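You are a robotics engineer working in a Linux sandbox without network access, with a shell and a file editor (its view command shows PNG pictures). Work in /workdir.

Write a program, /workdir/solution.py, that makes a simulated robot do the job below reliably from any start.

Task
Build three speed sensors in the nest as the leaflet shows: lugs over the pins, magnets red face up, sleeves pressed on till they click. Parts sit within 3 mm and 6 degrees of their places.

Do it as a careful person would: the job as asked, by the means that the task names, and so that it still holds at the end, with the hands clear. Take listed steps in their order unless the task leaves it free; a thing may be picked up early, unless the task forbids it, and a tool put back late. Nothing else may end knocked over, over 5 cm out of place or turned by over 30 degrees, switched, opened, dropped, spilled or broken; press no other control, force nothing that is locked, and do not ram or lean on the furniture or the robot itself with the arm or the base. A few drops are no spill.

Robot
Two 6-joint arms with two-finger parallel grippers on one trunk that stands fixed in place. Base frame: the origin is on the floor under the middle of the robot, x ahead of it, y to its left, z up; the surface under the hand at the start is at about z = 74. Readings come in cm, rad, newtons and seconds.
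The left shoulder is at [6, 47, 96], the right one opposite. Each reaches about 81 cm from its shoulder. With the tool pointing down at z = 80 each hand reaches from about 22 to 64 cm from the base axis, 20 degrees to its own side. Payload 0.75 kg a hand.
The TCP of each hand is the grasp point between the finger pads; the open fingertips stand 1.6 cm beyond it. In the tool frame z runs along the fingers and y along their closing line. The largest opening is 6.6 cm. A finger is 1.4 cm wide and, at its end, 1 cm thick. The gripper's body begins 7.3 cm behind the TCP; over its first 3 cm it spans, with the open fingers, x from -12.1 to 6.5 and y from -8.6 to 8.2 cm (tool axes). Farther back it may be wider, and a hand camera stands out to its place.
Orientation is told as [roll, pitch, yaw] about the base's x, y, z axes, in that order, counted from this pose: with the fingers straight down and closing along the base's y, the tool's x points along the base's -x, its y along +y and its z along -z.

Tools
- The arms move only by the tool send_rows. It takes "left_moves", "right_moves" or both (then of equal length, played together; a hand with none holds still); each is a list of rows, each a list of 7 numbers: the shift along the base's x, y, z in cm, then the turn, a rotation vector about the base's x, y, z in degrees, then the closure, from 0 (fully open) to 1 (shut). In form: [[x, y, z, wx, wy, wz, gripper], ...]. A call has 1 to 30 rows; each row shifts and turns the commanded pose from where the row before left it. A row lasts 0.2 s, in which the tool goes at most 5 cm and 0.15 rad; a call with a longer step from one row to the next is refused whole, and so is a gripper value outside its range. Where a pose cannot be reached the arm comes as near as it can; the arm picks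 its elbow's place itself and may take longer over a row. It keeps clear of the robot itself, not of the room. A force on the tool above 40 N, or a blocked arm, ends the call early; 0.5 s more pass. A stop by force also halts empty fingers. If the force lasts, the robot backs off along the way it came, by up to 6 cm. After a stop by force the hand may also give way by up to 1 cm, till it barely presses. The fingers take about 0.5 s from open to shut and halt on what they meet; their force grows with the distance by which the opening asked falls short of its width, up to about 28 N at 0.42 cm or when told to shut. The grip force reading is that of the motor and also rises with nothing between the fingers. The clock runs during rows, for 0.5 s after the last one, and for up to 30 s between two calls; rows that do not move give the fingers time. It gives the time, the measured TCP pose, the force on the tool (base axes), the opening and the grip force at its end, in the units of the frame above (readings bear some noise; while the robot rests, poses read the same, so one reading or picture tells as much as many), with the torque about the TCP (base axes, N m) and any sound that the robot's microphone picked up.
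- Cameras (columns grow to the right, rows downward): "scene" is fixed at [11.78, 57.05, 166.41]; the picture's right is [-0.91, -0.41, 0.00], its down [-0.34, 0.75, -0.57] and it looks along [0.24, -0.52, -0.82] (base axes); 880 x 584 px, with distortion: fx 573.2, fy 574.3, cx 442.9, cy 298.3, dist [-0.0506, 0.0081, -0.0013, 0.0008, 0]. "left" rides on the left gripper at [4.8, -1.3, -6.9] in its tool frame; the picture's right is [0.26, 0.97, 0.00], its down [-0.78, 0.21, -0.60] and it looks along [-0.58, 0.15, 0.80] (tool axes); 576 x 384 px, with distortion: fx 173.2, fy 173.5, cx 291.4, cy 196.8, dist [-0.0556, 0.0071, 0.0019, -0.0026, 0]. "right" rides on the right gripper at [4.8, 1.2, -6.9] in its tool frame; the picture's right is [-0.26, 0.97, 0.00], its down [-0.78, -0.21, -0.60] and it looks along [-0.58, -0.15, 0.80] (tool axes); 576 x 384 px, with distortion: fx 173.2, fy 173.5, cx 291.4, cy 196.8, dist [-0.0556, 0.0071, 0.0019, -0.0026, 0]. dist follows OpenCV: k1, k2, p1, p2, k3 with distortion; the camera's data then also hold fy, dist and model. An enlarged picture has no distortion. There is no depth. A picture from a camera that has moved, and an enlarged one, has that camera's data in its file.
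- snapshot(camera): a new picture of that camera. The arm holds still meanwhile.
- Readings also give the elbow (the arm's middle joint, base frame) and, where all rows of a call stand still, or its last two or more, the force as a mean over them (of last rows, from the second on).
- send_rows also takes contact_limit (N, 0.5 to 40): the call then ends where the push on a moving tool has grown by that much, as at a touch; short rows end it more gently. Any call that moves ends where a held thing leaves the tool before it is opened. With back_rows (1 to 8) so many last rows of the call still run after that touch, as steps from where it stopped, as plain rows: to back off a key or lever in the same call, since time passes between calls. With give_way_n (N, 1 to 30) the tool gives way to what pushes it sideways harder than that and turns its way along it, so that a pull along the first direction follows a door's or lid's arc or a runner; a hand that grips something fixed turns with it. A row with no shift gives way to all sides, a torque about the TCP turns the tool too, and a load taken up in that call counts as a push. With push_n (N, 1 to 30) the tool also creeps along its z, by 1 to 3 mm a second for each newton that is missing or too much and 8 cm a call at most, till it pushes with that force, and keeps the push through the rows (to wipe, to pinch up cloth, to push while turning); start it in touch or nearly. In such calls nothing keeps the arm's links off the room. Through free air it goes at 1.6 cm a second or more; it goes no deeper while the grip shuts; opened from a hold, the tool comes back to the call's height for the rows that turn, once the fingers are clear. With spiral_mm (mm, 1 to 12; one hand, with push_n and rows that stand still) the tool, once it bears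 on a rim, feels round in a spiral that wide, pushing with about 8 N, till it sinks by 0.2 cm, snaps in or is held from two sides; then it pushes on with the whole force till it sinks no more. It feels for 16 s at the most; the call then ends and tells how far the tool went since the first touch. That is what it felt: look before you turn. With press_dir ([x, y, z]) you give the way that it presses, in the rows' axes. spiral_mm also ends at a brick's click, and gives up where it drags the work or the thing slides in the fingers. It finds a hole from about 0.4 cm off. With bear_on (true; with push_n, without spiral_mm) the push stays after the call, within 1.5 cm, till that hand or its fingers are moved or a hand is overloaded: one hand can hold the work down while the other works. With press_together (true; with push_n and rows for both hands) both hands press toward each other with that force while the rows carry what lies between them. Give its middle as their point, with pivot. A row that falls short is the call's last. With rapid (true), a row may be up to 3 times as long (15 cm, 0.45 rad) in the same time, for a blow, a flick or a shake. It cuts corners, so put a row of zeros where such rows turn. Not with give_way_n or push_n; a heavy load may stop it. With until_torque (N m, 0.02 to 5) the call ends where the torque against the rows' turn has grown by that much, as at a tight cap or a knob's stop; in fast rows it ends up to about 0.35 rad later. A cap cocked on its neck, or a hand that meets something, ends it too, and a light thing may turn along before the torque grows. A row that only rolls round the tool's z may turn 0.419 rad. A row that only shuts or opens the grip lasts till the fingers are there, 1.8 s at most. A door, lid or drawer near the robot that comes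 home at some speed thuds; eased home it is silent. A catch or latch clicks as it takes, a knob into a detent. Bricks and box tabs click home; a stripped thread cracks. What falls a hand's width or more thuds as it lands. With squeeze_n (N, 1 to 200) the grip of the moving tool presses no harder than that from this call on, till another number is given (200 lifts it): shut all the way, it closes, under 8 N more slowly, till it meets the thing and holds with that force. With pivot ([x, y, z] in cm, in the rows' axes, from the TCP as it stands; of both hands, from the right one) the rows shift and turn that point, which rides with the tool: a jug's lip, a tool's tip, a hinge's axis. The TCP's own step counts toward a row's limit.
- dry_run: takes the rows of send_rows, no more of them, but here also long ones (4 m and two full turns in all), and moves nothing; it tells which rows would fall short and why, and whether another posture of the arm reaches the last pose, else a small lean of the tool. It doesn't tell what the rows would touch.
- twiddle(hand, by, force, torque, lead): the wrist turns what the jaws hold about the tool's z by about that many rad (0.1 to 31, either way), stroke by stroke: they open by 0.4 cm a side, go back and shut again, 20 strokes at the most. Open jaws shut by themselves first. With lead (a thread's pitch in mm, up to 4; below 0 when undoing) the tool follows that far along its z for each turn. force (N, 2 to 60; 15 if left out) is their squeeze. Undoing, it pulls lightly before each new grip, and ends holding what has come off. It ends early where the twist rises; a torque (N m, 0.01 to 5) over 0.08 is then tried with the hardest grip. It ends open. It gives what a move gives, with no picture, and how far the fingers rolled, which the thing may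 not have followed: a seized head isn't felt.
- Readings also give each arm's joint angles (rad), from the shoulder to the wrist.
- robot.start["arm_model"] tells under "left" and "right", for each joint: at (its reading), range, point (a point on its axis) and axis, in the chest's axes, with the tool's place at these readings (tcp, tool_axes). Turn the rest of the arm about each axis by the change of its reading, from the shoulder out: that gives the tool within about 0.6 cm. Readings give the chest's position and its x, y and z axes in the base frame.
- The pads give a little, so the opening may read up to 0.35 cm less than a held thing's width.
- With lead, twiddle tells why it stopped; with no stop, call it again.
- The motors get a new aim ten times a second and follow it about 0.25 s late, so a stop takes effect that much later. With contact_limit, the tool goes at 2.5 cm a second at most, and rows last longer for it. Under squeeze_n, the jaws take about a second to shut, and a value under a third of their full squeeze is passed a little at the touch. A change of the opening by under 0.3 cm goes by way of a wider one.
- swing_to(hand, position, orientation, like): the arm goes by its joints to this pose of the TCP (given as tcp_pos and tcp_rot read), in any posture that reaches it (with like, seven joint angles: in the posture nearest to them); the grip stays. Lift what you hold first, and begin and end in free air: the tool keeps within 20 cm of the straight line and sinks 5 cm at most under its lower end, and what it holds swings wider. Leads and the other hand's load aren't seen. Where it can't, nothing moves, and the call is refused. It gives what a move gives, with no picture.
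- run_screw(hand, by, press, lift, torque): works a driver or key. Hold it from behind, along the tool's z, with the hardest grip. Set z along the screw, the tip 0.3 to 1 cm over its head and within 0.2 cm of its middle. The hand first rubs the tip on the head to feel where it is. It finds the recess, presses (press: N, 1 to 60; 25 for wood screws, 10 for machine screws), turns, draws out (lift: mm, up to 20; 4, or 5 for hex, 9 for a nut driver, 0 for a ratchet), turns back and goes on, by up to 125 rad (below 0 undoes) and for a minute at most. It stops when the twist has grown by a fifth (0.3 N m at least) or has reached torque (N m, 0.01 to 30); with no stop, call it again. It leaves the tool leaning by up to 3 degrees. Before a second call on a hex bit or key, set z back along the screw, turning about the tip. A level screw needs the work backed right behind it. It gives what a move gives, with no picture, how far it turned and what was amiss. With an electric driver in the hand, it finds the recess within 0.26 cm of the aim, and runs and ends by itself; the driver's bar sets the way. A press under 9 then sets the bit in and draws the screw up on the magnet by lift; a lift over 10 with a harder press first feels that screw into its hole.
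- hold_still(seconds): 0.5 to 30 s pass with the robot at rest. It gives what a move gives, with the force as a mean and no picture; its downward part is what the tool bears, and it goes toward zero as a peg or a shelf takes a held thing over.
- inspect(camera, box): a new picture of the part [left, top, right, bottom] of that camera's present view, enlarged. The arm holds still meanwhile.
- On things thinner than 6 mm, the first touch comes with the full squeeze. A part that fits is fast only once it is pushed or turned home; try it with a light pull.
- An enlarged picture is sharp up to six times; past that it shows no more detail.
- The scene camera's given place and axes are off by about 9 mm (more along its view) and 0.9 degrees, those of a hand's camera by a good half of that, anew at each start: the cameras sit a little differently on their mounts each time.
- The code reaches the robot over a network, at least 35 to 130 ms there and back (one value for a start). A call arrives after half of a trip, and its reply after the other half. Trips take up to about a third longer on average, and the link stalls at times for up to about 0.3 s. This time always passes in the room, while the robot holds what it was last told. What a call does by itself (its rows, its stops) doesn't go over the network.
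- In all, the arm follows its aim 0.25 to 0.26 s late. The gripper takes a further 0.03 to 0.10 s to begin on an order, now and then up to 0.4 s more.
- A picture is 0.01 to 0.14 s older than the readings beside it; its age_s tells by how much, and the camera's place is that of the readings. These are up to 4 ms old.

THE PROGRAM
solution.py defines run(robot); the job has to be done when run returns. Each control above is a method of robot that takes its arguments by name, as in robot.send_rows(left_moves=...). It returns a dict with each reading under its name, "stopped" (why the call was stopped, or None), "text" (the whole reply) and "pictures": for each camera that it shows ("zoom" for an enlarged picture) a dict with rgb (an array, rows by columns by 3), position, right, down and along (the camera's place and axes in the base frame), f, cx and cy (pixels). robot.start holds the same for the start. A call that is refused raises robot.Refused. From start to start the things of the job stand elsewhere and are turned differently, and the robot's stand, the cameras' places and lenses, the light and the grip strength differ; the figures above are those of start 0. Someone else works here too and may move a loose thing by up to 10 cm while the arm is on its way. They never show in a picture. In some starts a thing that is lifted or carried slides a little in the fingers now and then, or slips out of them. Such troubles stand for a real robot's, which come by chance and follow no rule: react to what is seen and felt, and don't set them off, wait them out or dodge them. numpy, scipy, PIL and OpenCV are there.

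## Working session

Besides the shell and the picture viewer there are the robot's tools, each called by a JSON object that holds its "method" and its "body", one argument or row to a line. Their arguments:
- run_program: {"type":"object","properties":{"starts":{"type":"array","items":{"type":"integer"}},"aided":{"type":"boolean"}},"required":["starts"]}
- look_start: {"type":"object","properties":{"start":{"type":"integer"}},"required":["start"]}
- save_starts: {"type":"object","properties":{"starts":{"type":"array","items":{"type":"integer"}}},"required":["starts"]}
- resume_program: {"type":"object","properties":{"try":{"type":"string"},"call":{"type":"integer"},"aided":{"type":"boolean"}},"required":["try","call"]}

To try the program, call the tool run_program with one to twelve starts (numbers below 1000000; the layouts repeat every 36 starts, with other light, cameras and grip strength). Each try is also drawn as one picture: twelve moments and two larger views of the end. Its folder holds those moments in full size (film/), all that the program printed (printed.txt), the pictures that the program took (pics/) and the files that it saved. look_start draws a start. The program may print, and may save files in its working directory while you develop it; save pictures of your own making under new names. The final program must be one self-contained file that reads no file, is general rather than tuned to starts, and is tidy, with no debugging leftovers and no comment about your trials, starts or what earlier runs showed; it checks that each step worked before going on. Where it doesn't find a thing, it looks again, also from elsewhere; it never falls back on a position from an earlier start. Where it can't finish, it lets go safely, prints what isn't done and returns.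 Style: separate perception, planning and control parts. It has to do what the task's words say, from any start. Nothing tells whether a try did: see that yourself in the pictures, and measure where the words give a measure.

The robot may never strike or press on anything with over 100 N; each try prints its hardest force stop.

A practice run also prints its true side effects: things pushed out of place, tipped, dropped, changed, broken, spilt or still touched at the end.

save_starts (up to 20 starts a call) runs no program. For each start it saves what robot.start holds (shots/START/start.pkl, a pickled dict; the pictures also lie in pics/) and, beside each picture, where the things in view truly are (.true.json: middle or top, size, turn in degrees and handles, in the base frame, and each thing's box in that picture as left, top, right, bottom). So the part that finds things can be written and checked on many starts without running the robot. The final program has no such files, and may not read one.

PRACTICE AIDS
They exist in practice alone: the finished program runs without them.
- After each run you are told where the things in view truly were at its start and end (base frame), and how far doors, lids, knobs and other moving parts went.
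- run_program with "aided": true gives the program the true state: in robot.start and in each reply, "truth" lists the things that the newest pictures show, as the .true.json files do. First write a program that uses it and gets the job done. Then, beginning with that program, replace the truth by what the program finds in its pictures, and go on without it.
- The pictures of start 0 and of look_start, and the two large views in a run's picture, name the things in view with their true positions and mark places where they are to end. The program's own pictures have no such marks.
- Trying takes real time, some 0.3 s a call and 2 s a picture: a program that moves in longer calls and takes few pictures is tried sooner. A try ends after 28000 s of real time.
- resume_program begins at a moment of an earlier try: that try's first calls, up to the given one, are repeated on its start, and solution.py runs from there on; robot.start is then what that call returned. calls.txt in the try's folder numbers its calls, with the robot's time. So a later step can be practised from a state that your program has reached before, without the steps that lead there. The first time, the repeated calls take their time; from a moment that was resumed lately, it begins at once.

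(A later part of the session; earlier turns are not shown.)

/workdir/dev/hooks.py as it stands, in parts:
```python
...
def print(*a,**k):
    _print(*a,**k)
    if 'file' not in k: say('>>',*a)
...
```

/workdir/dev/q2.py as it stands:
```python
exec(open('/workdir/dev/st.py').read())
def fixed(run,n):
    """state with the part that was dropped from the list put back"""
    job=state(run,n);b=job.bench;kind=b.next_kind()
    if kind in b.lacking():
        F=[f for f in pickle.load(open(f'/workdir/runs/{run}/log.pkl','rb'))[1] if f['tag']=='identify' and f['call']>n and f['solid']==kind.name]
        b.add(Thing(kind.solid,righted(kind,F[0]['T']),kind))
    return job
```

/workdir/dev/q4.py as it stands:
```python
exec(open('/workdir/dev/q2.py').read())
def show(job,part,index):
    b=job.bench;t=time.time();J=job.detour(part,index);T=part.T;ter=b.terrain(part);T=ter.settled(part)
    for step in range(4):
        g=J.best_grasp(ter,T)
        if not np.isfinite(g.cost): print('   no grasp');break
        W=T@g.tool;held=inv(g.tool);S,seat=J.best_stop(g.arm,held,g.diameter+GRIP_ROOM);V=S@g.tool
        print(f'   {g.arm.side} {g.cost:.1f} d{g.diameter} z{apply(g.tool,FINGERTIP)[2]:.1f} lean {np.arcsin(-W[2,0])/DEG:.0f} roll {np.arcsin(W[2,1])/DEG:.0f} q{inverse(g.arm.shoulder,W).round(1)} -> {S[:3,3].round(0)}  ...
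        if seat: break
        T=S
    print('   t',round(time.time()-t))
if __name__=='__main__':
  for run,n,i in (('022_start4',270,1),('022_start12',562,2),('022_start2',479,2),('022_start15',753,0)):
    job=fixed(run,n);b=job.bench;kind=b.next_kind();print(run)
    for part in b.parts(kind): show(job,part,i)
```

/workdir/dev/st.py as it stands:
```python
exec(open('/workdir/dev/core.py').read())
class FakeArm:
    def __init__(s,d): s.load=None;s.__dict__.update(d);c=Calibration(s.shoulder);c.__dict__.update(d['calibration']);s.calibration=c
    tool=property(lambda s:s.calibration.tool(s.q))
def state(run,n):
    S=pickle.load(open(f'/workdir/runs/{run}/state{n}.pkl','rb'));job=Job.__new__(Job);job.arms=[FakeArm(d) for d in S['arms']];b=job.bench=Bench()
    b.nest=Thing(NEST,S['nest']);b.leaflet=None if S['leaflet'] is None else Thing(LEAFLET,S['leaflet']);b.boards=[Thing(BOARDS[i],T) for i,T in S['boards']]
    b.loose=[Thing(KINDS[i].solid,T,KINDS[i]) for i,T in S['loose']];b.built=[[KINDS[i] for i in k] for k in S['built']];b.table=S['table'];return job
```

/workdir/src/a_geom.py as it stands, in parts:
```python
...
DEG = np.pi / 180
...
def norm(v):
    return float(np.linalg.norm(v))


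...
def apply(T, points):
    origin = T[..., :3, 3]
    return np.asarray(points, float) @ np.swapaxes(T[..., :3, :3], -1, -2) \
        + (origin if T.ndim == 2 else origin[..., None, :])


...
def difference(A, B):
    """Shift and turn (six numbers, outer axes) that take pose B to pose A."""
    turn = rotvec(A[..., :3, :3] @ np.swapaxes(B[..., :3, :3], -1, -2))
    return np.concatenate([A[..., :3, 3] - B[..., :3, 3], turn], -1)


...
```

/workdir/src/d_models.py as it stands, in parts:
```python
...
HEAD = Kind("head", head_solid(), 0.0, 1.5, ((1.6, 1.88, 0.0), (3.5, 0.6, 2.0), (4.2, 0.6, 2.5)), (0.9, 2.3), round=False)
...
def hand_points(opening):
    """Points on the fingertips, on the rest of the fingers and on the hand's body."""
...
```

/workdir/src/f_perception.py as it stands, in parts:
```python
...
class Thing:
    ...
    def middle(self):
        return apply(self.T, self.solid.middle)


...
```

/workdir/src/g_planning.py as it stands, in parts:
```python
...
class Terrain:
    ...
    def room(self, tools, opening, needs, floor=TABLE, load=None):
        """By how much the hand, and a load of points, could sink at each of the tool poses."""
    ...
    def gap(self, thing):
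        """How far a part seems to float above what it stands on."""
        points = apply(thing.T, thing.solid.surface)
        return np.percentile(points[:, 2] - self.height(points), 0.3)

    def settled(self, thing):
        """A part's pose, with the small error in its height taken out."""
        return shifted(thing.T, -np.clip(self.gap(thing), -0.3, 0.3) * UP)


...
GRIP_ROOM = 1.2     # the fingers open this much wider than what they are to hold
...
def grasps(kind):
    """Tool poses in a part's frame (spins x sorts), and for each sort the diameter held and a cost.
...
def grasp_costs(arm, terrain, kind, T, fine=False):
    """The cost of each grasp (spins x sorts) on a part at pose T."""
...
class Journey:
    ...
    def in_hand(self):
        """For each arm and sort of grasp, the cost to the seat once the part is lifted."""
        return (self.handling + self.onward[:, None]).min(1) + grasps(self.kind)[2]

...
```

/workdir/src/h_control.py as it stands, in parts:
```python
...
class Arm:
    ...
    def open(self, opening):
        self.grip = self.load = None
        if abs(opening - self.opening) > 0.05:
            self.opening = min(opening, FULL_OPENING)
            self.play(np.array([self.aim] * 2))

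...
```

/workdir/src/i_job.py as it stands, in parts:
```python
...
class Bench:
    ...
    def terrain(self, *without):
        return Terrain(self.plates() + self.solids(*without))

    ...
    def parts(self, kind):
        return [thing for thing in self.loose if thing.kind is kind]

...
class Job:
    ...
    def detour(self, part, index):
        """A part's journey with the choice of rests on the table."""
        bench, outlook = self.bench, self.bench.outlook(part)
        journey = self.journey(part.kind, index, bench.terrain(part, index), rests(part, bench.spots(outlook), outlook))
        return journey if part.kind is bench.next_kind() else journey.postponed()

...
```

```bash
cd /workdir && export OMP_NUM_THREADS=1 && cat > /tmp/t.py <<'EOF'
exec(open('/workdir/dev/q4.py').read().split("if __name__")[0])
job=state('027_start11',231);b=job.bench
for part in b.parts(HEAD): print(part.middle,part.T[2,:3]);show(job,part,0)
job=state('027_start11',290);b=job.bench
part=[p for p in b.parts(HEAD) if p.middle[1]>10][0];J=job.detour(part,0);tools,d,_=grasps(HEAD)
i=np.argmin([norm(difference(s.T,part.T)*[1,1,1,5,5,5]) for s in J.stops]);S=J.stops[i];print('diff',difference(part.T,S.T)*[1,1,1,57,57,57],J.onward[i],'gap',b.terrain(part).gap(part))
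ter=b.terrain(part);T=ter.settled(part);print(difference(T,S.T))
for a,H,ih in zip(job.arms,J.handling,J.in_hand()):
    c=grasp_costs(a,ter,HEAD,T).min(0)
    for k in np.argsort(H[i]+ih)[:6]:
        W=T@tools[0,k];print(a.side,d[k],'plan',round(H[i,k],1),'real',round(c[k],1),'onward',round(ih[k],1),'lean',round(np.arcsin(-W[2,0])/DEG),'room',[ter.room(W[None],d[k]+GRIP_ROOM,n).round(2) for n in (ter.BARE,ter.TIGHT)],[round(apply(W,p)[:,2].min()-74,2) for p in hand_points(d[k]+GRIP_ROOM)])
EOF
python3 /tmp/t.py; python3 dev/pv.py 027_start11 245 274 306 335
```

```text
[51.948  5.853 75.337] [0.311 0.951 0.   ]
   left 21.7 d0.6 z3.4 lean 22 roll 3 q[-0.7  1.   1.   0.   0.7  0. ] -> [33. 20. 76.] tilt 107 lean 6 roll 2 q[-0.8  0.5  2.  -0.1  0.6  1.2] False
   left 12.9 d0.6 z3.5 lean -32 roll 2 q[-1.1  0.8  1.6  0.5  1.2  0.5] -> [31.  7. 76.] tilt 0 lean 75 roll -0 q[-0.6  0.8  2.  -1.8  1.2  2.8] False
   right 0.3 d1.88 z1.5 lean 15 roll 0 q[ 1.1  0.9  1.1 -0.   0.9  0.1] -> [42. -6. 76.] tilt 0 lean 15 roll 0 q[ 0.8  0.7  1.4  0.1  0.8 -0.3] True
   t 15
[30.429 -9.961 74.974] [ 0.298 -0.909 -0.292]
   right 21.4 d0.6 z3.5 lean 2 roll 3 q[ 1.   0.6  1.8 -0.   0.7  1.1] -> [ 54. -22.  76.] tilt 107 lean 2 roll 2 q[ 0.4  0.8  1.3  0.1  1.  -1. ] False
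   right 12.8 d0.6 z3.5 lean -32 roll -2 q[0.2 0.8 1.6 0.8 0.8 1.4] -> [ 56. -18.  76.] tilt 0 lean 75 roll -0 q[ 0.2  0.9  1.6  1.8  1.1 -2.5] False
   right 0.2 d1.88 z1.5 lean 8 roll 0 q[ 0.5  0.9  1.1  0.   1.1 -0.3] -> [42. -6. 76.] tilt 0 lean 8 roll 0 q[ 0.8  0.8  1.2  0.1  1.  -0.5] True
   t 15
diff [ 0.02  -0.071  0.026 -0.355 -0.343 -0.053] 18.851915337108903 gap 0.06381922797446145
[ 0.02  -0.071 -0.038 -0.006 -0.006 -0.001]
left 0.6 plan 1.1 real inf onward 11.7 lean -31 room [array([-0.03]), array([-0.03])] [np.float64(0.02), np.float64(1.05), np.float64(2.3)]
left 1.88 plan 0.8 real 0.9 onward 19.7 lean -24 room [array([0.53]), array([0.53])] [np.float64(0.58), np.float64(1.77), np.float64(4.88)]
left 1.88 plan 1.1 real 1.1 onward 19.9 lean 31 room [array([0.48]), array([0.48])] [np.float64(0.53), np.float64(1.69), np.float64(3.97)]
left 1.88 plan 1.1 real 1.2 onward 20.0 lean -31 room [array([0.48]), array([0.48])] [np.float64(0.53), np.float64(1.56), np.float64(2.84)]
left 0.6 plan 0.3 real 0.3 onward 21.1 lean -1 room [array([0.24]), array([0.24])] [np.float64(0.29), np.float64(1.84), np.float64(7.87)]
left 0.6 plan 0.3 real 0.4 onward 21.2 lean 6 room [array([0.23]), array([0.23])] [np.float64(0.28), np.float64(1.8), np.float64(7.12)]
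right 1.88 plan 2.0 real 2.0 onward 20.8 lean 39 room [array([0.44]), array([0.44])] [np.float64(0.49), np.float64(1.5), np.float64(2.75)]
right 0.6 plan 1.9 real inf onward 22.8 lean 31 room [array([-0.03]), array([-0.03])] [np.float64(0.02), np.float64(1.19), np.float64(3.43)]
right 1.88 plan 3.3 real 3.3 onward 22.2 lean 38 room [array([0.04]), array([0.04])] [np.float64(0.09), np.float64(0.86), np.float64(1.94)]
right 1.88 plan 3.9 real 3.9 onward 22.8 lean 46 room [array([0.41]), array([0.41])] [np.float64(0.46), np.float64(1.3), np.float64(1.51)]
right 1.88 plan 8.4 real 8.4 onward 27.2 lean 45 room [array([0.01]), array([-0.05])] [np.float64(0.06), np.float64(0.67), np.float64(0.75)]
right 0.6 plan inf real inf onward 3.0 lean -4 room [array([-21.75]), array([-22.1])] [np.float64(-1.24), np.float64(-5.55), np.float64(-11.38)]
```

View /tmp/m.png

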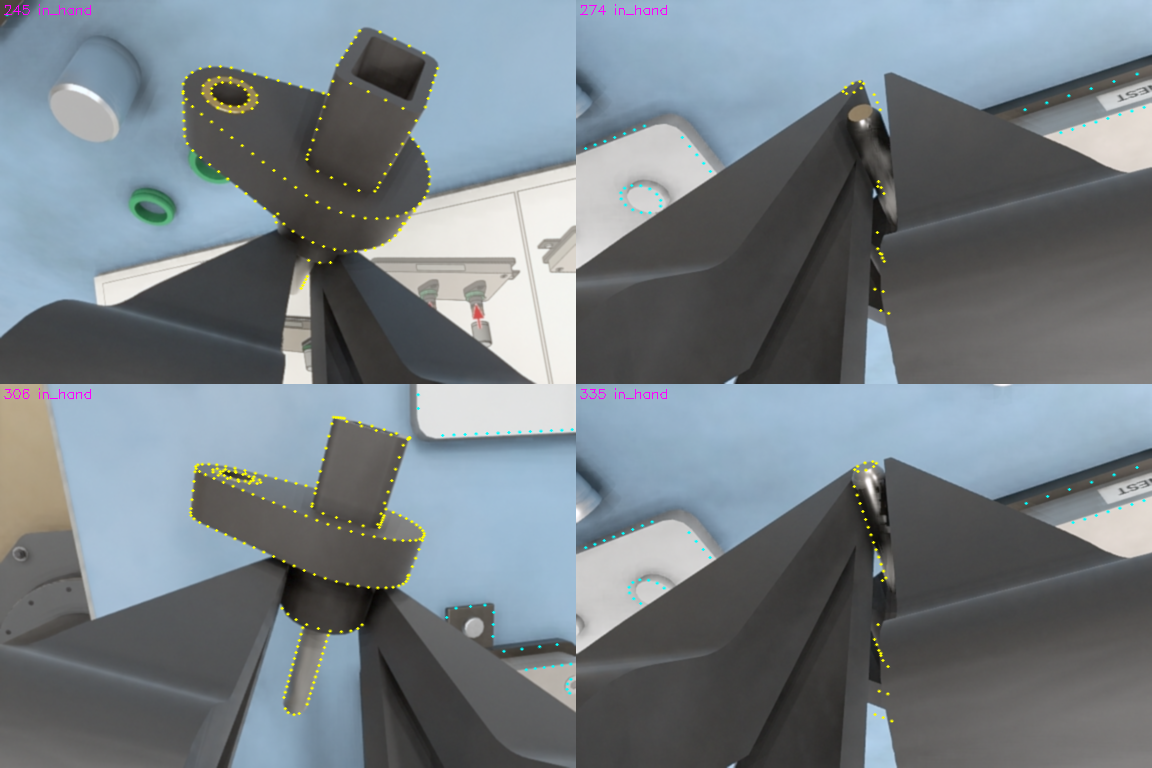

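```bash
cd /workdir && ls && wc -l src/* && cat mk.py && ls dev runs | head -100
```

```text
dev
lg
mk.py
mont.py
pics
runs
shots
solution.py
src
start0
   105 src/a_geom.py
    94 src/b_kin.py
   114 src/c_solid.py
   181 src/d_models.py
   241 src/e_vision.py
   286 src/f_perception.py
   314 src/g_planning.py
   238 src/h_control.py
   572 src/i_job.py
  2145 total
#!/usr/bin/env python3
"""mk.py final | dev [try call] [extra.py]"""
import glob,sys
s=''.join(open(f).read() for f in sorted(glob.glob('/workdir/src/*.py')))
a=sys.argv[1:]
if a[0]!='final':
    extra=[x for x in a[1:] if x.endswith('.py')];a=[x for x in a if x not in extra]
    s+=f'\nRESUME={(a[1],int(a[2])) if len(a)>2 else None}\n'+open('/workdir/dev/hooks.py').read()+''.join(open(x).read() for x in extra)
compile(s,'solution.py','exec');open('/workdir/solution.py','w').write(s)
dev:
a1.py
a2.py
a3.py
a4.py
a5.py
base0.py
c1.py
cal2.pkl
cal3_12.pkl
cal3_16.pkl
cal3_5.pkl
calib.pkl
core.py
d1.py
d2.py
dims.pkl
e_data.py
ed.py
exp_base.py
f0.py
f1.py
finger.pkl
h1.py
h2.py
h3.py
h4.py
h5.py
h6.py
hooks.py
ins.py
j1.py
j10.py
j11.py
j12.py
j13.py
j14.py
j15.py
j2.py
j3.py
j4.py
j5.py
j6.py
j7.py
j8.py
j9.py
k1.py
k10.py
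k11.py
k12.py
k13.py
k2.py
k3.py
k4.py
k5.py
k6.py
k7.py
k8.py
k9.py
kin.py
lay.py
lint.py
mock.py
n1.py
n2.py
n3.py
n4.py
n5.py
n6.py
nestD.pkl
p1.py
p2.py
p3.py
plot.py
pv.py
q1.py
q2.py
q3.py
q4.py
q5.py
r1.py
s1.py
s2.py
solution_018.py
src_018
st.py
t1.py
t2.py
util.py
v1.py
v2.py
vis0.py
x1.py
x2.py
x3.py
x4.py
x4a.py
x5.py
x5a.py
x6.py
```

```bash
cd /workdir && cat src/g_planning.py
```

```text
# ======================================================================================
# PLANNING: room to move, viewpoints, routes and grasps
# ======================================================================================

SAFE_HEIGHT = TABLE + 7.6       # above every part, also one that has not been seen


class Terrain:
    """The height of everything on the bench, widened by several margins."""
    CELL, CORNER, SHAPE = 0.2, np.array([-10.0, -80.0]), (560, 800)
    MARGINS = (0.0, 0.2, 0.6, 1.0, 1.6, 3.0)
    BARE = ((0, 0.05), (1, 0.15), (2, 0.45))    # for tips, fingers and body: margin's index, room below
    TIGHT = ((1, 0.05), (2, 0.3), (3, 0.8))
    EASY = ((2, 0.05), (3, 0.5), (4, 1.8))
    WIDE = ((4, 1.0), (4, 1.0), (5, 2.0))

    def __init__(self, things):
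        x = self.CORNER[0] + self.CELL * np.arange(self.SHAPE[0], dtype=np.float32)[:, None]
        heights = (np.full(self.SHAPE, TABLE) + 11 * (x < 14)).astype(np.float32)       # with the robot's stand
        for shoulder in SHOULDERS.values():
            cv2.circle(heights, [int(k) for k in self.cells(shoulder)[::-1]], round(9 / self.CELL), 102, -1)
        for thing in things:
            points = apply(thing.T, thing.solid.surface)
            np.maximum.at(heights, self.cells(points), points[:, 2].astype(np.float32))
        self.layers = [heights]
        if not any(thing.solid is LEAFLET for thing in things):     # keep off wherever it may stand
            heights = np.maximum(heights, TABLE + np.clip(2 * (x - 54), 0, 27)).astype(np.float32)
        for step in np.diff(self.MARGINS):
            heights = cv2.dilate(heights, disc(round(step / self.CELL)))
            self.layers.append(heights)

    def cells(self, points):
        return tuple(np.clip(((points[..., k] - self.CORNER[k]) / self.CELL + 0.5).astype(np.int32),
                             0, self.SHAPE[k] - 1) for k in (0, 1))

    def height(self, points, margin=0):
        return self.layers[margin][self.cells(points)]

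    def room(self, tools, opening, needs, floor=TABLE, load=None):
        """By how much the hand, and a load of points, could sink at each of the tool poses."""
        groups = list(zip(hand_points(round(opening, 1)), needs))
        room = np.full(len(tools), np.inf)
        for points, (margin, below) in groups + ([] if load is None else [(load, needs[0])]):
            places = apply(tools, points)
            room = np.minimum(room, (places[..., 2] - np.maximum(self.height(places, margin), floor)).min(1) - below)
        return room

    def floors(self, place):
        """The heights on which a part near a place may stand, lowest first."""
        near = self.height(place + np.c_[(*grid(*[np.arange(-2, 2.1, 0.4)] * 2, [0.0]),)])
        levels, counts = np.unique(near.round(1), return_counts=True)
        return [float(level) for level in levels[counts >= min(8, counts.max())]]

    def gap(self, thing):
        """How far a part seems to float above what it stands on."""
        points = apply(thing.T, thing.solid.surface)
        return np.percentile(points[:, 2] - self.height(points), 0.3)

    def settled(self, thing):
        """A part's pose, with the small error in its height taken out."""
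        return shifted(thing.T, -np.clip(self.gap(thing), -0.3, 0.3) * UP)


def viewpoints(arm, terrain, point, distances):
    """Tool poses from which an arm's camera has a free view of a point: poses, joints, sight lines, costs."""
    turn, lean, aside, distance = grid(np.arange(-100, 101, 20) * DEG, np.arange(-20, 51, 10) * DEG,
                                       (-0.45, 0, 0.45), distances)
    R = tool_axes(heading(point - arm.shoulder) + turn, lean)
    rays = (R @ unit(np.c_[np.full(len(R), -0.16), aside, np.ones(len(R))])[..., None])[..., 0]
    tools = pose(R, point - rays * distance[:, None] - R @ arm.mount[:3, 3])
    q = inverse(arm.shoulder, tools)
    way = point - rays[:, None] * np.arange(5.0, 20)[:, None]
    good = (joint_room(q) > 0.03) & (rays[:, 2] < -0.6) & (terrain.height(way) < way[..., 2] - 2).all(1)
    good[good] = terrain.room(tools[good], FULL_OPENING, terrain.WIDE, SAFE_HEIGHT) > 0
    costs = 0.4 * np.abs(aside) + 2 * (distance / distances[0] - 1) + 0.2 * np.abs(q - arm.q).max(1)
    return tools[good], q[good], rays[good], costs[good]


def best_viewpoint(arm, terrain, point, distance, slant, others=()):
    """A viewpoint about `slant` off the vertical that differs from other views, and its cost."""
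    tools, _, rays, costs = viewpoints(arm, terrain, point, distance * np.array([1, 1.15, 1.35, 1.6]))
    if not len(tools):
        return None, np.inf
    costs = costs + 1.5 * np.abs(np.arccos(-rays[:, 2]) - slant)
    for view in others:
        costs += 4 * np.maximum(0.7 - np.arccos(np.clip(rays @ unit(point - view.eye), -1, 1)), 0)
    return tools[costs.argmin()], costs.min()


def novel_viewpoint(arm, terrain, point, earlier):
    """The viewpoint whose joint angles differ most from the earlier ones."""
    tools, q, rays, _ = viewpoints(arm, terrain, point, (23, 27, 32))
    gaps = np.linalg.norm((q[:, None] - np.array(earlier)) * [2, 2, 2, 1, 1.5, 0.6], axis=2).min(1)
    return tools[(gaps - 10 * (rays[:, 2] > -0.76)).argmax()]


def joint_line(corners):
    """Joint angles all along straight lines from corner to corner."""
    legs = [np.linspace(a, b, int(np.abs(b - a).max() / 0.025) + 2)[1:] for a, b in zip(corners, corners[1:])]
    return np.vstack([corners[0], *legs])


def route(arm, terrain, goal):
    """Joint angles along the way to a tool pose, higher and closer to the robot where need be."""
    ends, best = (arm.tool, goal), (-np.inf, None)
    for rise, draw in ((0, 0), (2, 0), (4, 0), (4, 5), (8, 3), (8, 10), (14, 8), (14, 16), (22, 14)):
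        vias = []
        for T in ends:
            outward = unit((T[:3, 3] - arm.shoulder) * [1, 1, 0])
            spare = np.clip((T[:3, 3] - arm.shoulder) @ outward - 36, 0, draw)
            vias.append(shifted(T, rise * UP - spare * outward))
        corners = inverse(arm.shoulder, np.array([ends[0], *vias, ends[1]]))
        corners[1:3] = np.clip(corners[1:3], JOINT_LOW, JOINT_HIGH) if rise else corners[[0, 3]]
        path = joint_line(corners)
        room = terrain.room(forward(arm.shoulder, path), arm.width, terrain.WIDE, SAFE_HEIGHT - 0.8, arm.load)
        shortfall = room.min() - min(room[0], room[-1], 0)
        if shortfall > -0.15:
            return path
        best = max(best, (shortfall, path), key=lambda pair: pair[0])
    return best[1]


def hover_over(arm, tool):
    """A tool pose raised till the hand and its load are clear of all parts."""
    points = np.vstack([*hand_points(round(arm.width, 1)), *([] if arm.load is None else [arm.load])])
    return shifted(tool, max(SAFE_HEIGHT + 1.2 - apply(tool, points)[:, 2].min(), 0) * UP)


def peek(arm, terrain, tool, thing):
    """A pose above a tool pose, shifted as little as lets the camera see a thing past the fingers and their load."""
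    shifts = np.column_stack(grid(np.arange(-8, 9), np.arange(-8, 9), (0, 2)))
    hover = hover_over(arm, tool)
    tools = shifted(hover, shifts)
    local = apply(inv(hover @ arm.mount), apply(thing.T, thing.solid.creases[::9, :3]) - shifts[:, None])
    hidden = behind_hulls(local, hand_hulls(arm.width, arm.load, arm.mount, 0.3))
    hidden |= (np.abs(local[..., :2]) > [1.0, 0.8] * local[..., 2:]).any(-1)
    barred = joint_room(inverse(arm.shoulder, tools)) < 0
    barred |= terrain.room(tools, arm.width, terrain.EASY, load=arm.load) < 0
    return tools[(16 * hidden.mean(1) + 0.4 * np.linalg.norm(shifts, axis=1) + 99 * barred).argmin()]


def work_costs(arm, terrain, tools, opening, fine=False):
    """How awkward each tool pose is; infinite where it is out of reach or obstructed.
    Fine work calls for a well bent elbow and for a hand that leans less."""
    rows = np.flatnonzero((tools[:, 2, 2] < -np.cos((56 if fine else 79) * DEG)) & (np.abs(tools[:, 2, 1]) < 0.6))
    q = inverse(arm.shoulder, tools[rows])
    rows, q = rows[joint_room(q) > 0], q[joint_room(q) > 0]
    costs = np.full(len(tools), np.inf)
    costs[rows] = (10 if fine else 2.5) * ramp(q[:, 2], 0.97, 0.5) + ramp(q[:, 4], 0.5, 0.22) \
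        + 2 * np.arccos(np.clip(-tools[rows, 2, 2], -1, 1)) ** 2 + 4 * np.abs(tools[rows, 2, 1]) \
        + 0.1 * np.abs(q[:, 5]) + 0.1 * np.abs(q[:, 3]) + 0.5 * np.maximum(tools[rows, 2, 0], 0)
    costs[rows[joint_room(inverse(arm.shoulder, shifted(tools[rows], 7 * UP))) < -0.05]] = np.inf
    rows = np.flatnonzero(np.isfinite(costs))
    for needs, penalty in ((terrain.BARE, np.inf), (terrain.TIGHT, 5.0), (terrain.EASY, 1.5)):
        cramped = terrain.room(tools[rows], opening, needs) < 0
        costs[rows[cramped]] += penalty
        rows = rows[~cramped]
    return costs


def best_press(arms, terrain, point, opening, axis):
    """The arm and the tool pose that best bring the fingertips down on the face of a part,
    one of them on its high side if its axis is tilted."""
    turn, lean = grid(np.arange(24) * 15 * DEG, np.arange(0, 41, 5) * DEG)
    R, corner = tool_axes(turn, lean), FINGERTIP + 0.5 * np.minimum(lean / 0.1, 1)[:, None] * EX
    tools = pose(R, point - (R @ corner[..., None])[..., 0])
    awry = np.abs(R[:, :, 1] @ np.cross(axis, UP))
    costs = np.array([work_costs(arm, terrain, tools, opening, True) + 2 * lean + 30 * awry for arm in arms])
    side, best = np.unravel_index(costs.argmin(), costs.shape)
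    return arms[side], tools[best]


SPINS = pose(spin(2, np.arange(24) * 15 * DEG))
GRIP_ROOM = 1.2     # the fingers open this much wider than what they are to hold


@functools.cache
def grasps(kind):
    """Tool poses in a part's frame (spins x sorts), and for each sort the diameter held and a cost.

    All spins of a sort are equally good for a round part; for others each spin is a sort of its own.
    """
    pitch, hold = grid(np.arange(-180, 180, 7.5) * DEG, np.arange(len(kind.holds)))
    height, diameter, cost = np.array(kind.holds)[hold].T
    R = tool_axes(0 * pitch, pitch)
    pad = FINGERTIP + np.c_[0.26 * np.sin(2 * pitch), 0 * pitch, -0.35 * np.sin(pitch) ** 4]
    on_axis = (height - 0.1 * np.cos(pitch) ** 3)[:, None] * UP
    tools = SPINS[:, None] @ pose(R, on_axis - (R @ pad[..., None])[..., 0])
    if kind.round:
        return tools, diameter, cost
    tools, diameter, cost = tools.reshape(-1, 4, 4), np.tile(diameter, len(SPINS)), np.tile(cost, len(SPINS))
    free = [kind.solid.distance(apply(T, np.vstack(hand_points(round(d + 0.3, 1))[:2]))).min() > 0.1
            for T, d in zip(tools, diameter)]
    return tools[None, free], diameter[free], cost[free]


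def squared(kind, T, across):
    """The pose of a round part, turned about its own axis so that its y is nearest to `across`."""
    if not kind.round:
        return T
    return T @ pose(spin(2, heading(across @ T[:3, :3]) - np.pi / 2))


def grasp_costs(arm, terrain, kind, T, fine=False):
    """The cost of each grasp (spins x sorts) on a part at pose T."""
    tools, diameters, _ = grasps(kind)
    costs = np.empty(tools.shape[:2])
    for diameter in set(diameters):
        sorts = diameters == diameter
        costs[:, sorts] = work_costs(arm, terrain, (T @ tools[:, sorts]).reshape(-1, 4, 4),
                                     diameter + GRIP_ROOM, fine).reshape(len(tools), -1)
    return costs


def likeness(tools, other):
    """How nearly each tool pose puts the fingers where another one does, from 0 to 1."""
    apart = np.linalg.norm(tools[..., :3, 3] - other[:3, 3], axis=-1)
    return ramp(apart, 4, 2) * ramp(np.abs(tools[..., :3, 1] @ other[:3, 1]), 0.7, 1)


def grip_cost(arms, terrain, part):
    """The cost of the easiest grasp on a loose part."""
    T = squared(part.kind, terrain.settled(part), np.cross(UP, part.T[:3, 2]) + 1e-6 * EY)
    return min(grasp_costs(arm, terrain, part.kind, T).min() for arm in arms)


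@dataclass
class Stop:
    """A pose that a part may be taken to: its seat, or a rest on the way, which has a cost."""
    T: np.ndarray
    terrain: Terrain
    cost: float = 0.0

    @property
    def is_seat(self):
        return not self.cost


def seats(kind, station, terrain):
    seat = station @ pose(None, kind.seat * UP)
    return [Stop(T, terrain) for T in ([seat, flipped(kind, seat)] if kind.reversible else [seat])]


def rests(part, spots, terrain):
    kind, turns = part.kind, SPINS[::2, :3, :3]
    if kind.round:
        lying = spin(1, (104 if part.T[2, 2] < -0.8 else 90) * DEG)     # let go early, it drops onto its side
        ways = [(np.eye(3), 0), (spin(0, np.pi), 0.5), *((R @ lying, 2) for R in turns)]
    else:
        lying = rot(between([0.288, np.copysign(0.913, part.T[2, 1]), -0.287], UP))     # on flange, lug and pole
        ways = [(R, 0) for R in turns] + [(R @ lying, 2) for R in turns if part.T[2, 2] < 0.8]
    return [Stop(kind.solid.resting(R, spot, TABLE), terrain, 4 + cost + risk)
            for spot, cost in spots for R, risk in ways]


@dataclass
class Grasp:
    cost: float
    arm: object
    tool: np.ndarray        # in the part's frame
    diameter: float


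class Journey:
    """The cheapest ways for a part into its seat, from stop to stop.

    handling: the cost of each arm, stop and sort of grasp; onward: the cost from each stop to the seat;
    shunned: tool poses at which a grasp has failed.
    """

    def __init__(self, arms, kind, stops, shunned):
        self.arms, self.kind, self.stops, self.shunned = arms, kind, stops, shunned
        self.handling = np.array([[grasp_costs(arm, stop.terrain, kind, stop.T, stop.is_seat).min(0) for stop in stops]
                                  for arm in arms])
        fees = np.array([stop.cost for stop in stops])
        self.onward = np.where(fees > 0, np.inf, 0)
        for _ in range(2):
            self.onward = np.where(fees > 0, fees + (self.handling + self.in_hand()[:, None]).min((0, 2)), 0)

    def in_hand(self):
        """For each arm and sort of grasp, the cost to the seat once the part is lifted."""
        return (self.handling + self.onward[:, None]).min(1) + grasps(self.kind)[2]

    def postponed(self):
        """This journey, with a rest as its next stop."""
        self.onward[self.onward == 0] = np.inf
        return self

    def best_grasp(self, terrain, T, near=None):
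        """The best grasp on a part at T, or the best one that is much like the grasp `near`."""
        tools, diameters, _ = grasps(self.kind)
        square = squared(self.kind, T, np.cross(UP, T[:3, 2]) + 1e-6 * EY)
        tools, options = inv(T) @ square @ tools, []
        for arm, in_hand in zip(self.arms, self.in_hand()):
            if near is None or near.arm is arm:
                costs = grasp_costs(arm, terrain, self.kind, square) + in_hand
                costs += sum(4 * likeness(T @ tools, tool) for tool in self.shunned)
                if near is not None:
                    costs += np.linalg.norm((tools - near.tool)[..., :3, :3], axis=(2, 3))
                best = np.unravel_index(costs.argmin(), costs.shape)
                options.append(Grasp(costs[best], arm, tools[best], diameters[best[1]]))
        return min(options, key=lambda grasp: grasp.cost)

    def best_stop(self, arm, held, opening):
        """Where to take a part that sits at `held` in the tool's frame: its pose there, and whether
        that is its seat; None if there is no such place."""
        tools = (SPINS if self.kind.round else SPINS[:1]) @ inv(squared(self.kind, held, EY))
        costs = self.onward[:, None] + [work_costs(arm, stop.terrain, shifted(stop.T @ tools, 0.2 * UP),
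                                                   opening, stop.is_seat) for stop in self.stops]
        row, turn = np.unravel_index(costs.argmin(), costs.shape)
        stop = self.stops[row]
        return (stop.T @ tools[turn] @ held, stop.is_seat) if np.isfinite(costs[row, turn]) else None
```

```bash
cd /workdir && sed -n 1,300p src/i_job.py
```

```text
# ======================================================================================
# THE JOB
# ======================================================================================

class GiveUp(Exception):
    """The job cannot go on."""


class Bench:
    """What is known of the things on the table."""

    def __init__(self):
        self.nest, self.leaflet, self.boards, self.loose = None, None, [], []
        self.built, self.table, self.failed_grasps = [[] for _ in POCKETS], None, []

    def station(self, index):
        return self.nest.T @ pose(None, POCKETS[index] * EY)

    def stack(self, index, kinds):
        return [Thing(kind.solid, self.station(index) @ pose(None, kind.seat * UP), kind) for kind in kinds]

    def plates(self):
        return [thing for thing in (self.nest, *self.boards) if thing]

    def solids(self, *without):
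        """All but the plates, leaving out some loose parts or the stacks of some stations."""
        stacks = [self.stack(index, kinds) for index, kinds in enumerate(self.built) if index not in without]
        return [thing for thing in itertools.chain([self.leaflet], self.loose, *stacks) if thing not in (None, *without)]

    def terrain(self, *without):
        return Terrain(self.plates() + self.solids(*without))

    def outlook(self, *without):
        """The terrain as it would be with the sensors built."""
        sensors = [thing for index in range(len(POCKETS)) for thing in self.stack(index, (HEAD, SLEEVE))]
        return Terrain(self.plates() + self.solids(*without) + sensors)

    def waiting(self, kind):
        """The stations that lack a kind of part."""
        return [index for index, kinds in enumerate(self.built) if kind not in kinds]

    def next_kind(self):
        return next((kind for kind in KINDS if self.waiting(kind)), None)

    def parts(self, kind):
        return [thing for thing in self.loose if thing.kind is kind]

    def lacking(self):
        return [kind for kind in KINDS if len(self.parts(kind)) < len(self.waiting(kind))]

    def add(self, part):
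        self.loose = [thing for thing in self.loose if norm(thing.middle - part.middle) > 1.2] + [part]

    def spots(self, terrain):
        """Free places on the table between the arms, each with a cost for lack of room."""
        x, y = grid(np.arange(22, 58, 1.0), np.arange(-36, 36.5, 1.0))
        places = np.c_[x, y, np.full(len(x), TABLE)]
        free = cv2.distanceTransform((terrain.layers[0] < TABLE + 0.1).astype(np.uint8), cv2.DIST_L2, 5)
        inland = cv2.distanceTransform(self.table, cv2.DIST_L2, 5)[Mosaic.cells(places)] * Mosaic.CELL
        room = np.minimum(free[terrain.cells(places)] * terrain.CELL, inland)
        merit, spots = np.minimum(room, 5) - 0.03 * np.abs(y) - 0.02 * x - 99 * (room < 2.6), []
        while len(spots) < 12 and merit.max() > -9:
            best = merit.argmax()
            spots.append((places[best], 0.5 * max(4.5 - room[best], 0)))
            merit[np.linalg.norm(places - places[best], axis=1) < 6] = -99
        return spots

    def recheck(self, view, without):
        """Brings the neighbours of what a view is aimed at into line with that view."""
        for thing in self.plates() + self.loose:
            if thing is not without and thing.solid.distance(apply(inv(thing.T), view.target)) < 5:
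                fit = track([view], thing, 0.6, (0.4, 0.4, 0.02, 0.002, 0.002, 0.02))
                if fit.merit > 0.4 and fit.count > 25:
                    thing.T = fit.T


class Scout:
    """Moves the hands about in free air, and finds things with their cameras."""

    def __init__(self, robot):
        self.arms = [Arm(robot, side) for side in SHOULDERS]
        self.bench, self.active = Bench(), None

    def park(self, arm):
        home = pose(tool_axes(0.0), [31, arm.shoulder[1], 102])
        arm.travel(route(arm, self.bench.terrain(), home))
        self.active = None

    def bring(self, arm, tool, terrain=None):
        """Takes a hand to a pose above the parts, the other hand being out of the way."""
        if self.active not in (None, arm):
            self.park(self.active)
        self.active = arm
        arm.travel(route(arm, terrain or self.bench.terrain(), tool))

    def look(self, point, distance, slant, half, others=(), terrain=None):
        """A view of a point, by whichever hand is better placed; None if neither can see it."""
        terrain, options = terrain or self.bench.terrain(), []
        for arm in self.arms:
            tool, cost = best_viewpoint(arm, terrain, point, distance, slant, others)
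            options.append((cost + 0.03 * norm(point - arm.shoulder) + 0.5 * (arm is not self.active), arm, tool))
        _, arm, tool = min(options, key=lambda option: option[0])
        if tool is None:
            return None
        self.bring(arm, tool, terrain)
        arm.open(FULL_OPENING)
        return arm.view(point, half)

    def check_cameras(self):
        for arm in self.arms:
            self.park(arm)
        for arm in self.arms:
            for attempt in range(6):
                if attempt:
                    arm.glide(shifted(arm.tool, [2, -0.04 * arm.shoulder[1], -2]))
                arm.open(FULL_OPENING - 0.8 * (attempt % 3))
                picture = arm.enlarge(FINGERTIP - 0.5 * UP, 4.1)
                mount = fit_mount(picture, arm.width, arm.stated_mount)
                if mount is not None:
                    arm.mount, arm.gains = mount, white_balance(picture["rgb"])
                    break
            else:
                raise GiveUp(f"the {arm.side} camera does not make out its own fingers")
            arm.open(FULL_OPENING)

    def find_nest(self):
        views = []
        for x, y in [(44, 0), (44, -10), (44, 10), (52, 0), (36, 0), (44, -20), (44, 20)] * 2:
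            point = np.array([x, y, NEST_TOP])
            views.append(self.look(point, 32, 0.3, 15, views[-3:]))
            T = views[-1] and fit_nest(views[-1], pose(None, point), 11)
            if T is not None:
                self.bench.nest = Thing(NEST, levelled(T, NEST_TOP))
                return
        raise GiveUp("the nest is nowhere to be seen")

    def calibrate(self):
        """Learns both arms' errors from many views of the nest."""
        sightings, nest = {side: [] for side in SHOULDERS}, self.bench.nest
        for arm in sorted(self.arms, key=lambda arm: arm is not self.active):
            seen, tried = sightings[arm.side], [arm.q]
            while len(seen) < 12 and len(tried) <= 30:
                terrain, point = self.bench.terrain(), apply(nest.T, [-0.8, 0, 0])
                self.bring(arm, novel_viewpoint(arm, terrain, point, tried), terrain)
                view = arm.view(point, 11)
                tried.append(view.q)
                T = fit_nest(view, nest.T, 6 if len(seen) < 6 else 2.5)
                if T is not None:
                    seen.append((view.q, arm.mount @ inv(view.T) @ T))
                    if len(seen) in (1, 3, 6, 12) or len(tried) > 20:
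                        nest.T, calibrations = fit_calibrations(sightings)
                        for each in self.arms:
                            each.calibration = calibrations.get(each.side, each.calibration)
            if len(seen) < 6:
                raise GiveUp(f"the {arm.side} camera does not make out the nest")

    def overview(self, points, slant):
        terrain = self.bench.terrain()
        views = (self.look(np.array([x, y, TABLE]), 30, slant, 13, terrain=terrain) for x, y in points)
        return [view for view in views if view]

    def survey(self, shift=0.0, slant=0.0):
        """Looks over the whole table for the fixtures and the parts."""
        bench, side = self.bench, self.active.shoulder[1] / 47 if self.active else 1
        rows = [(x, side * y + shift) for k, y in enumerate((46, 28, 10, -8, -26, -44))
                for x in (31, 47, 63)[::(-1) ** k]]
        views, spent = self.overview(rows, slant), []
        for y in (0, 18, -18, 9, -9, None):
            T = fit_leaflet([view for view in views if view.target[0] > 55 and abs(view.target[1]) < 36])
            if T is not None:
                bench.leaflet = Thing(LEAFLET, T)
            if bench.leaflet or y is None:
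                break
            views += self.overview([(66, y)], 0.7)
        for _ in range(8):
            mosaic = Mosaic(views)
            bench.table = mosaic.table()
            share, place = mosaic.peak(mosaic.mean(mosaic.unseen() * (self.region() > 0), 2), spent, 8)
            if share < 0.5:
                break
            spent.append(place)
            views += self.overview([place[:2]], slant)
        found = mosaic.boards([thing for thing in (bench.nest, bench.leaflet) if thing])
        bench.boards = found + [old for old in bench.boards if all(old.solid is not new.solid for new in found)]
        self.examine(mosaic, 40)

    def region(self):
        """For each cell of the table, how easily a hand reaches it, from 0 to 1."""
        places = Mosaic.places()
        reach = np.min([np.linalg.norm((places - shoulder)[..., :2], axis=-1) for shoulder in SHOULDERS.values()], 0)
        region = self.bench.table * (reach < 72) * ramp(reach, 78, 60)
        if self.bench.leaflet:
            local = apply(inv(self.bench.leaflet.T), places)
            region *= (local[..., 0] < 0) | (np.abs(local[..., 1]) > 22)
        return region.astype(np.float32)

    def examine(self, mosaic, tries):
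        """Takes a close look at what a mosaic hints at, clear and near hints first, till no part is lacking."""
        bench, region, spent = self.bench, self.region(), []
        while bench.lacking() and len(spent) < tries:
            hints = mosaic.hints(bench.plates(), bench.solids(), region > 0) * region
            away = np.linalg.norm(Mosaic.places() - (self.active or self.arms[0]).tool[:3, 3], axis=-1)
            summits = (hints > 0.2) & (hints == cv2.dilate(hints, disc(4)))
            worth, place = mosaic.peak(summits * np.minimum(hints, 0.9) / (1 + away / 300), spent, 2.2)
            if worth == 0:
                break
            spent.append(place)
            self.identify(place)

    def identify(self, place):
        bench, views, terrain = self.bench, [], self.bench.terrain()
        floors = Terrain(bench.plates()).floors(place)
        point, kinds = np.r_[place[:2], floors[0] + 1], [kind for kind in KINDS if bench.waiting(kind)]
        for count in (2, 3):
            while len(views) < count:
                views.append(self.look(point, 19, 0.45, 4.6, views, terrain))
                if views[-1] is None:
                    return
            fit, kind = identify(views, point, floors, kinds)
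            if fit.merit > 0.55 or fit.merit < 0.25:
                break
            point = apply(fit.T, kind.solid.middle)
        if fit.merit > (0.4 if kind and kind.solid.marks else 0.52):
            part = Thing(kind.solid, righted(kind, fit.T), kind)
            if -1.8 < terrain.gap(part) < 0.8:
                bench.add(part)

    def search(self, kind, last_seen):
        """Looks for lacking parts, first where one was last seen and then everywhere."""
        if last_seen is not None:
            x, y = last_seen[:2]
            self.examine(Mosaic(self.overview([(x - 4, y - 6), (x + 4, y + 6)], 0.2)), 6)
        for shift, slant in ((-6, 0.35), (3, 0.6)):
            if kind in self.bench.lacking():
                self.survey(shift, slant)

    def gauge(self, index):
        """The pose of the top part of a station, and how far that is above its seat; None if it is not there."""
        bench, views = self.bench, []
        station, stack = bench.station(index), bench.built[index]
        for slant in (0.65, 0.5, 0.8):
            views.append(self.look(apply(station, [-0.5, 0, 2.4]), 17, slant, 4.2, views))
            if views[-1] is None:
                break
            head = fit_station(views[-1], station, stack)
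            fit = fit_top(views[-1], head.T, stack) if stack[1:] else head
            if head.merit > 0.3 and fit.merit > 0.42:
                return fit.T, fit.T[2, 3] - (head.T if stack[1:] else station)[2, 3] - stack[-1].seat
        return None


class Job:
    """Builds the sensors, one kind of part after the other."""
    SEATED = 0.2        # how far above its seat a part may seem to be

    def __init__(self, robot):
        self.scout = Scout(robot)
        self.arms, self.bench = self.scout.arms, self.scout.bench
        self.unchecked, self.snapped, self.last_seen, self.carried = set(), set(), None, None

    def prepare(self):
        for step in (self.scout.check_cameras, self.scout.find_nest, self.scout.calibrate, self.scout.survey):
            if not any(self.attempt(step) for _ in range(3)):
                raise GiveUp("the arms cannot move freely")

    def build(self):
        steps = 0
        while self.unchecked or self.bench.next_kind():
            steps += 1
            if steps > 80:
                raise GiveUp("there have been too many setbacks")
            self.attempt(self.advance)

    def check(self):
        """Looks at all sensors once more, and mends what is amiss."""
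        self.unchecked.update(range(len(POCKETS)))
        self.build()

    def finish(self):
        if self.scout.active and not any(self.attempt(self.scout.park, self.scout.active) for _ in range(3)):
            print("The hand could not be taken clear of the work.")
        for index, stack in enumerate(self.bench.built):
            lacking = [kind.name for kind in KINDS if kind not in stack]
            state = f"lacks {', '.join(lacking)}" if lacking else "is unchecked" if index in self.unchecked else "is built"
            print(f"Sensor {index + 1} {state}.")

    def attempt(self, step, *arguments):
        """Takes a step, beginning with empty hands in free air; tells whether it went without a setback."""
        try:
            self.clear_hand()
            step(*arguments)
        except Setback as setback:
            print("Setback:", setback)
            return False
        return True

    def clear_hand(self):
        arm = self.scout.active
```

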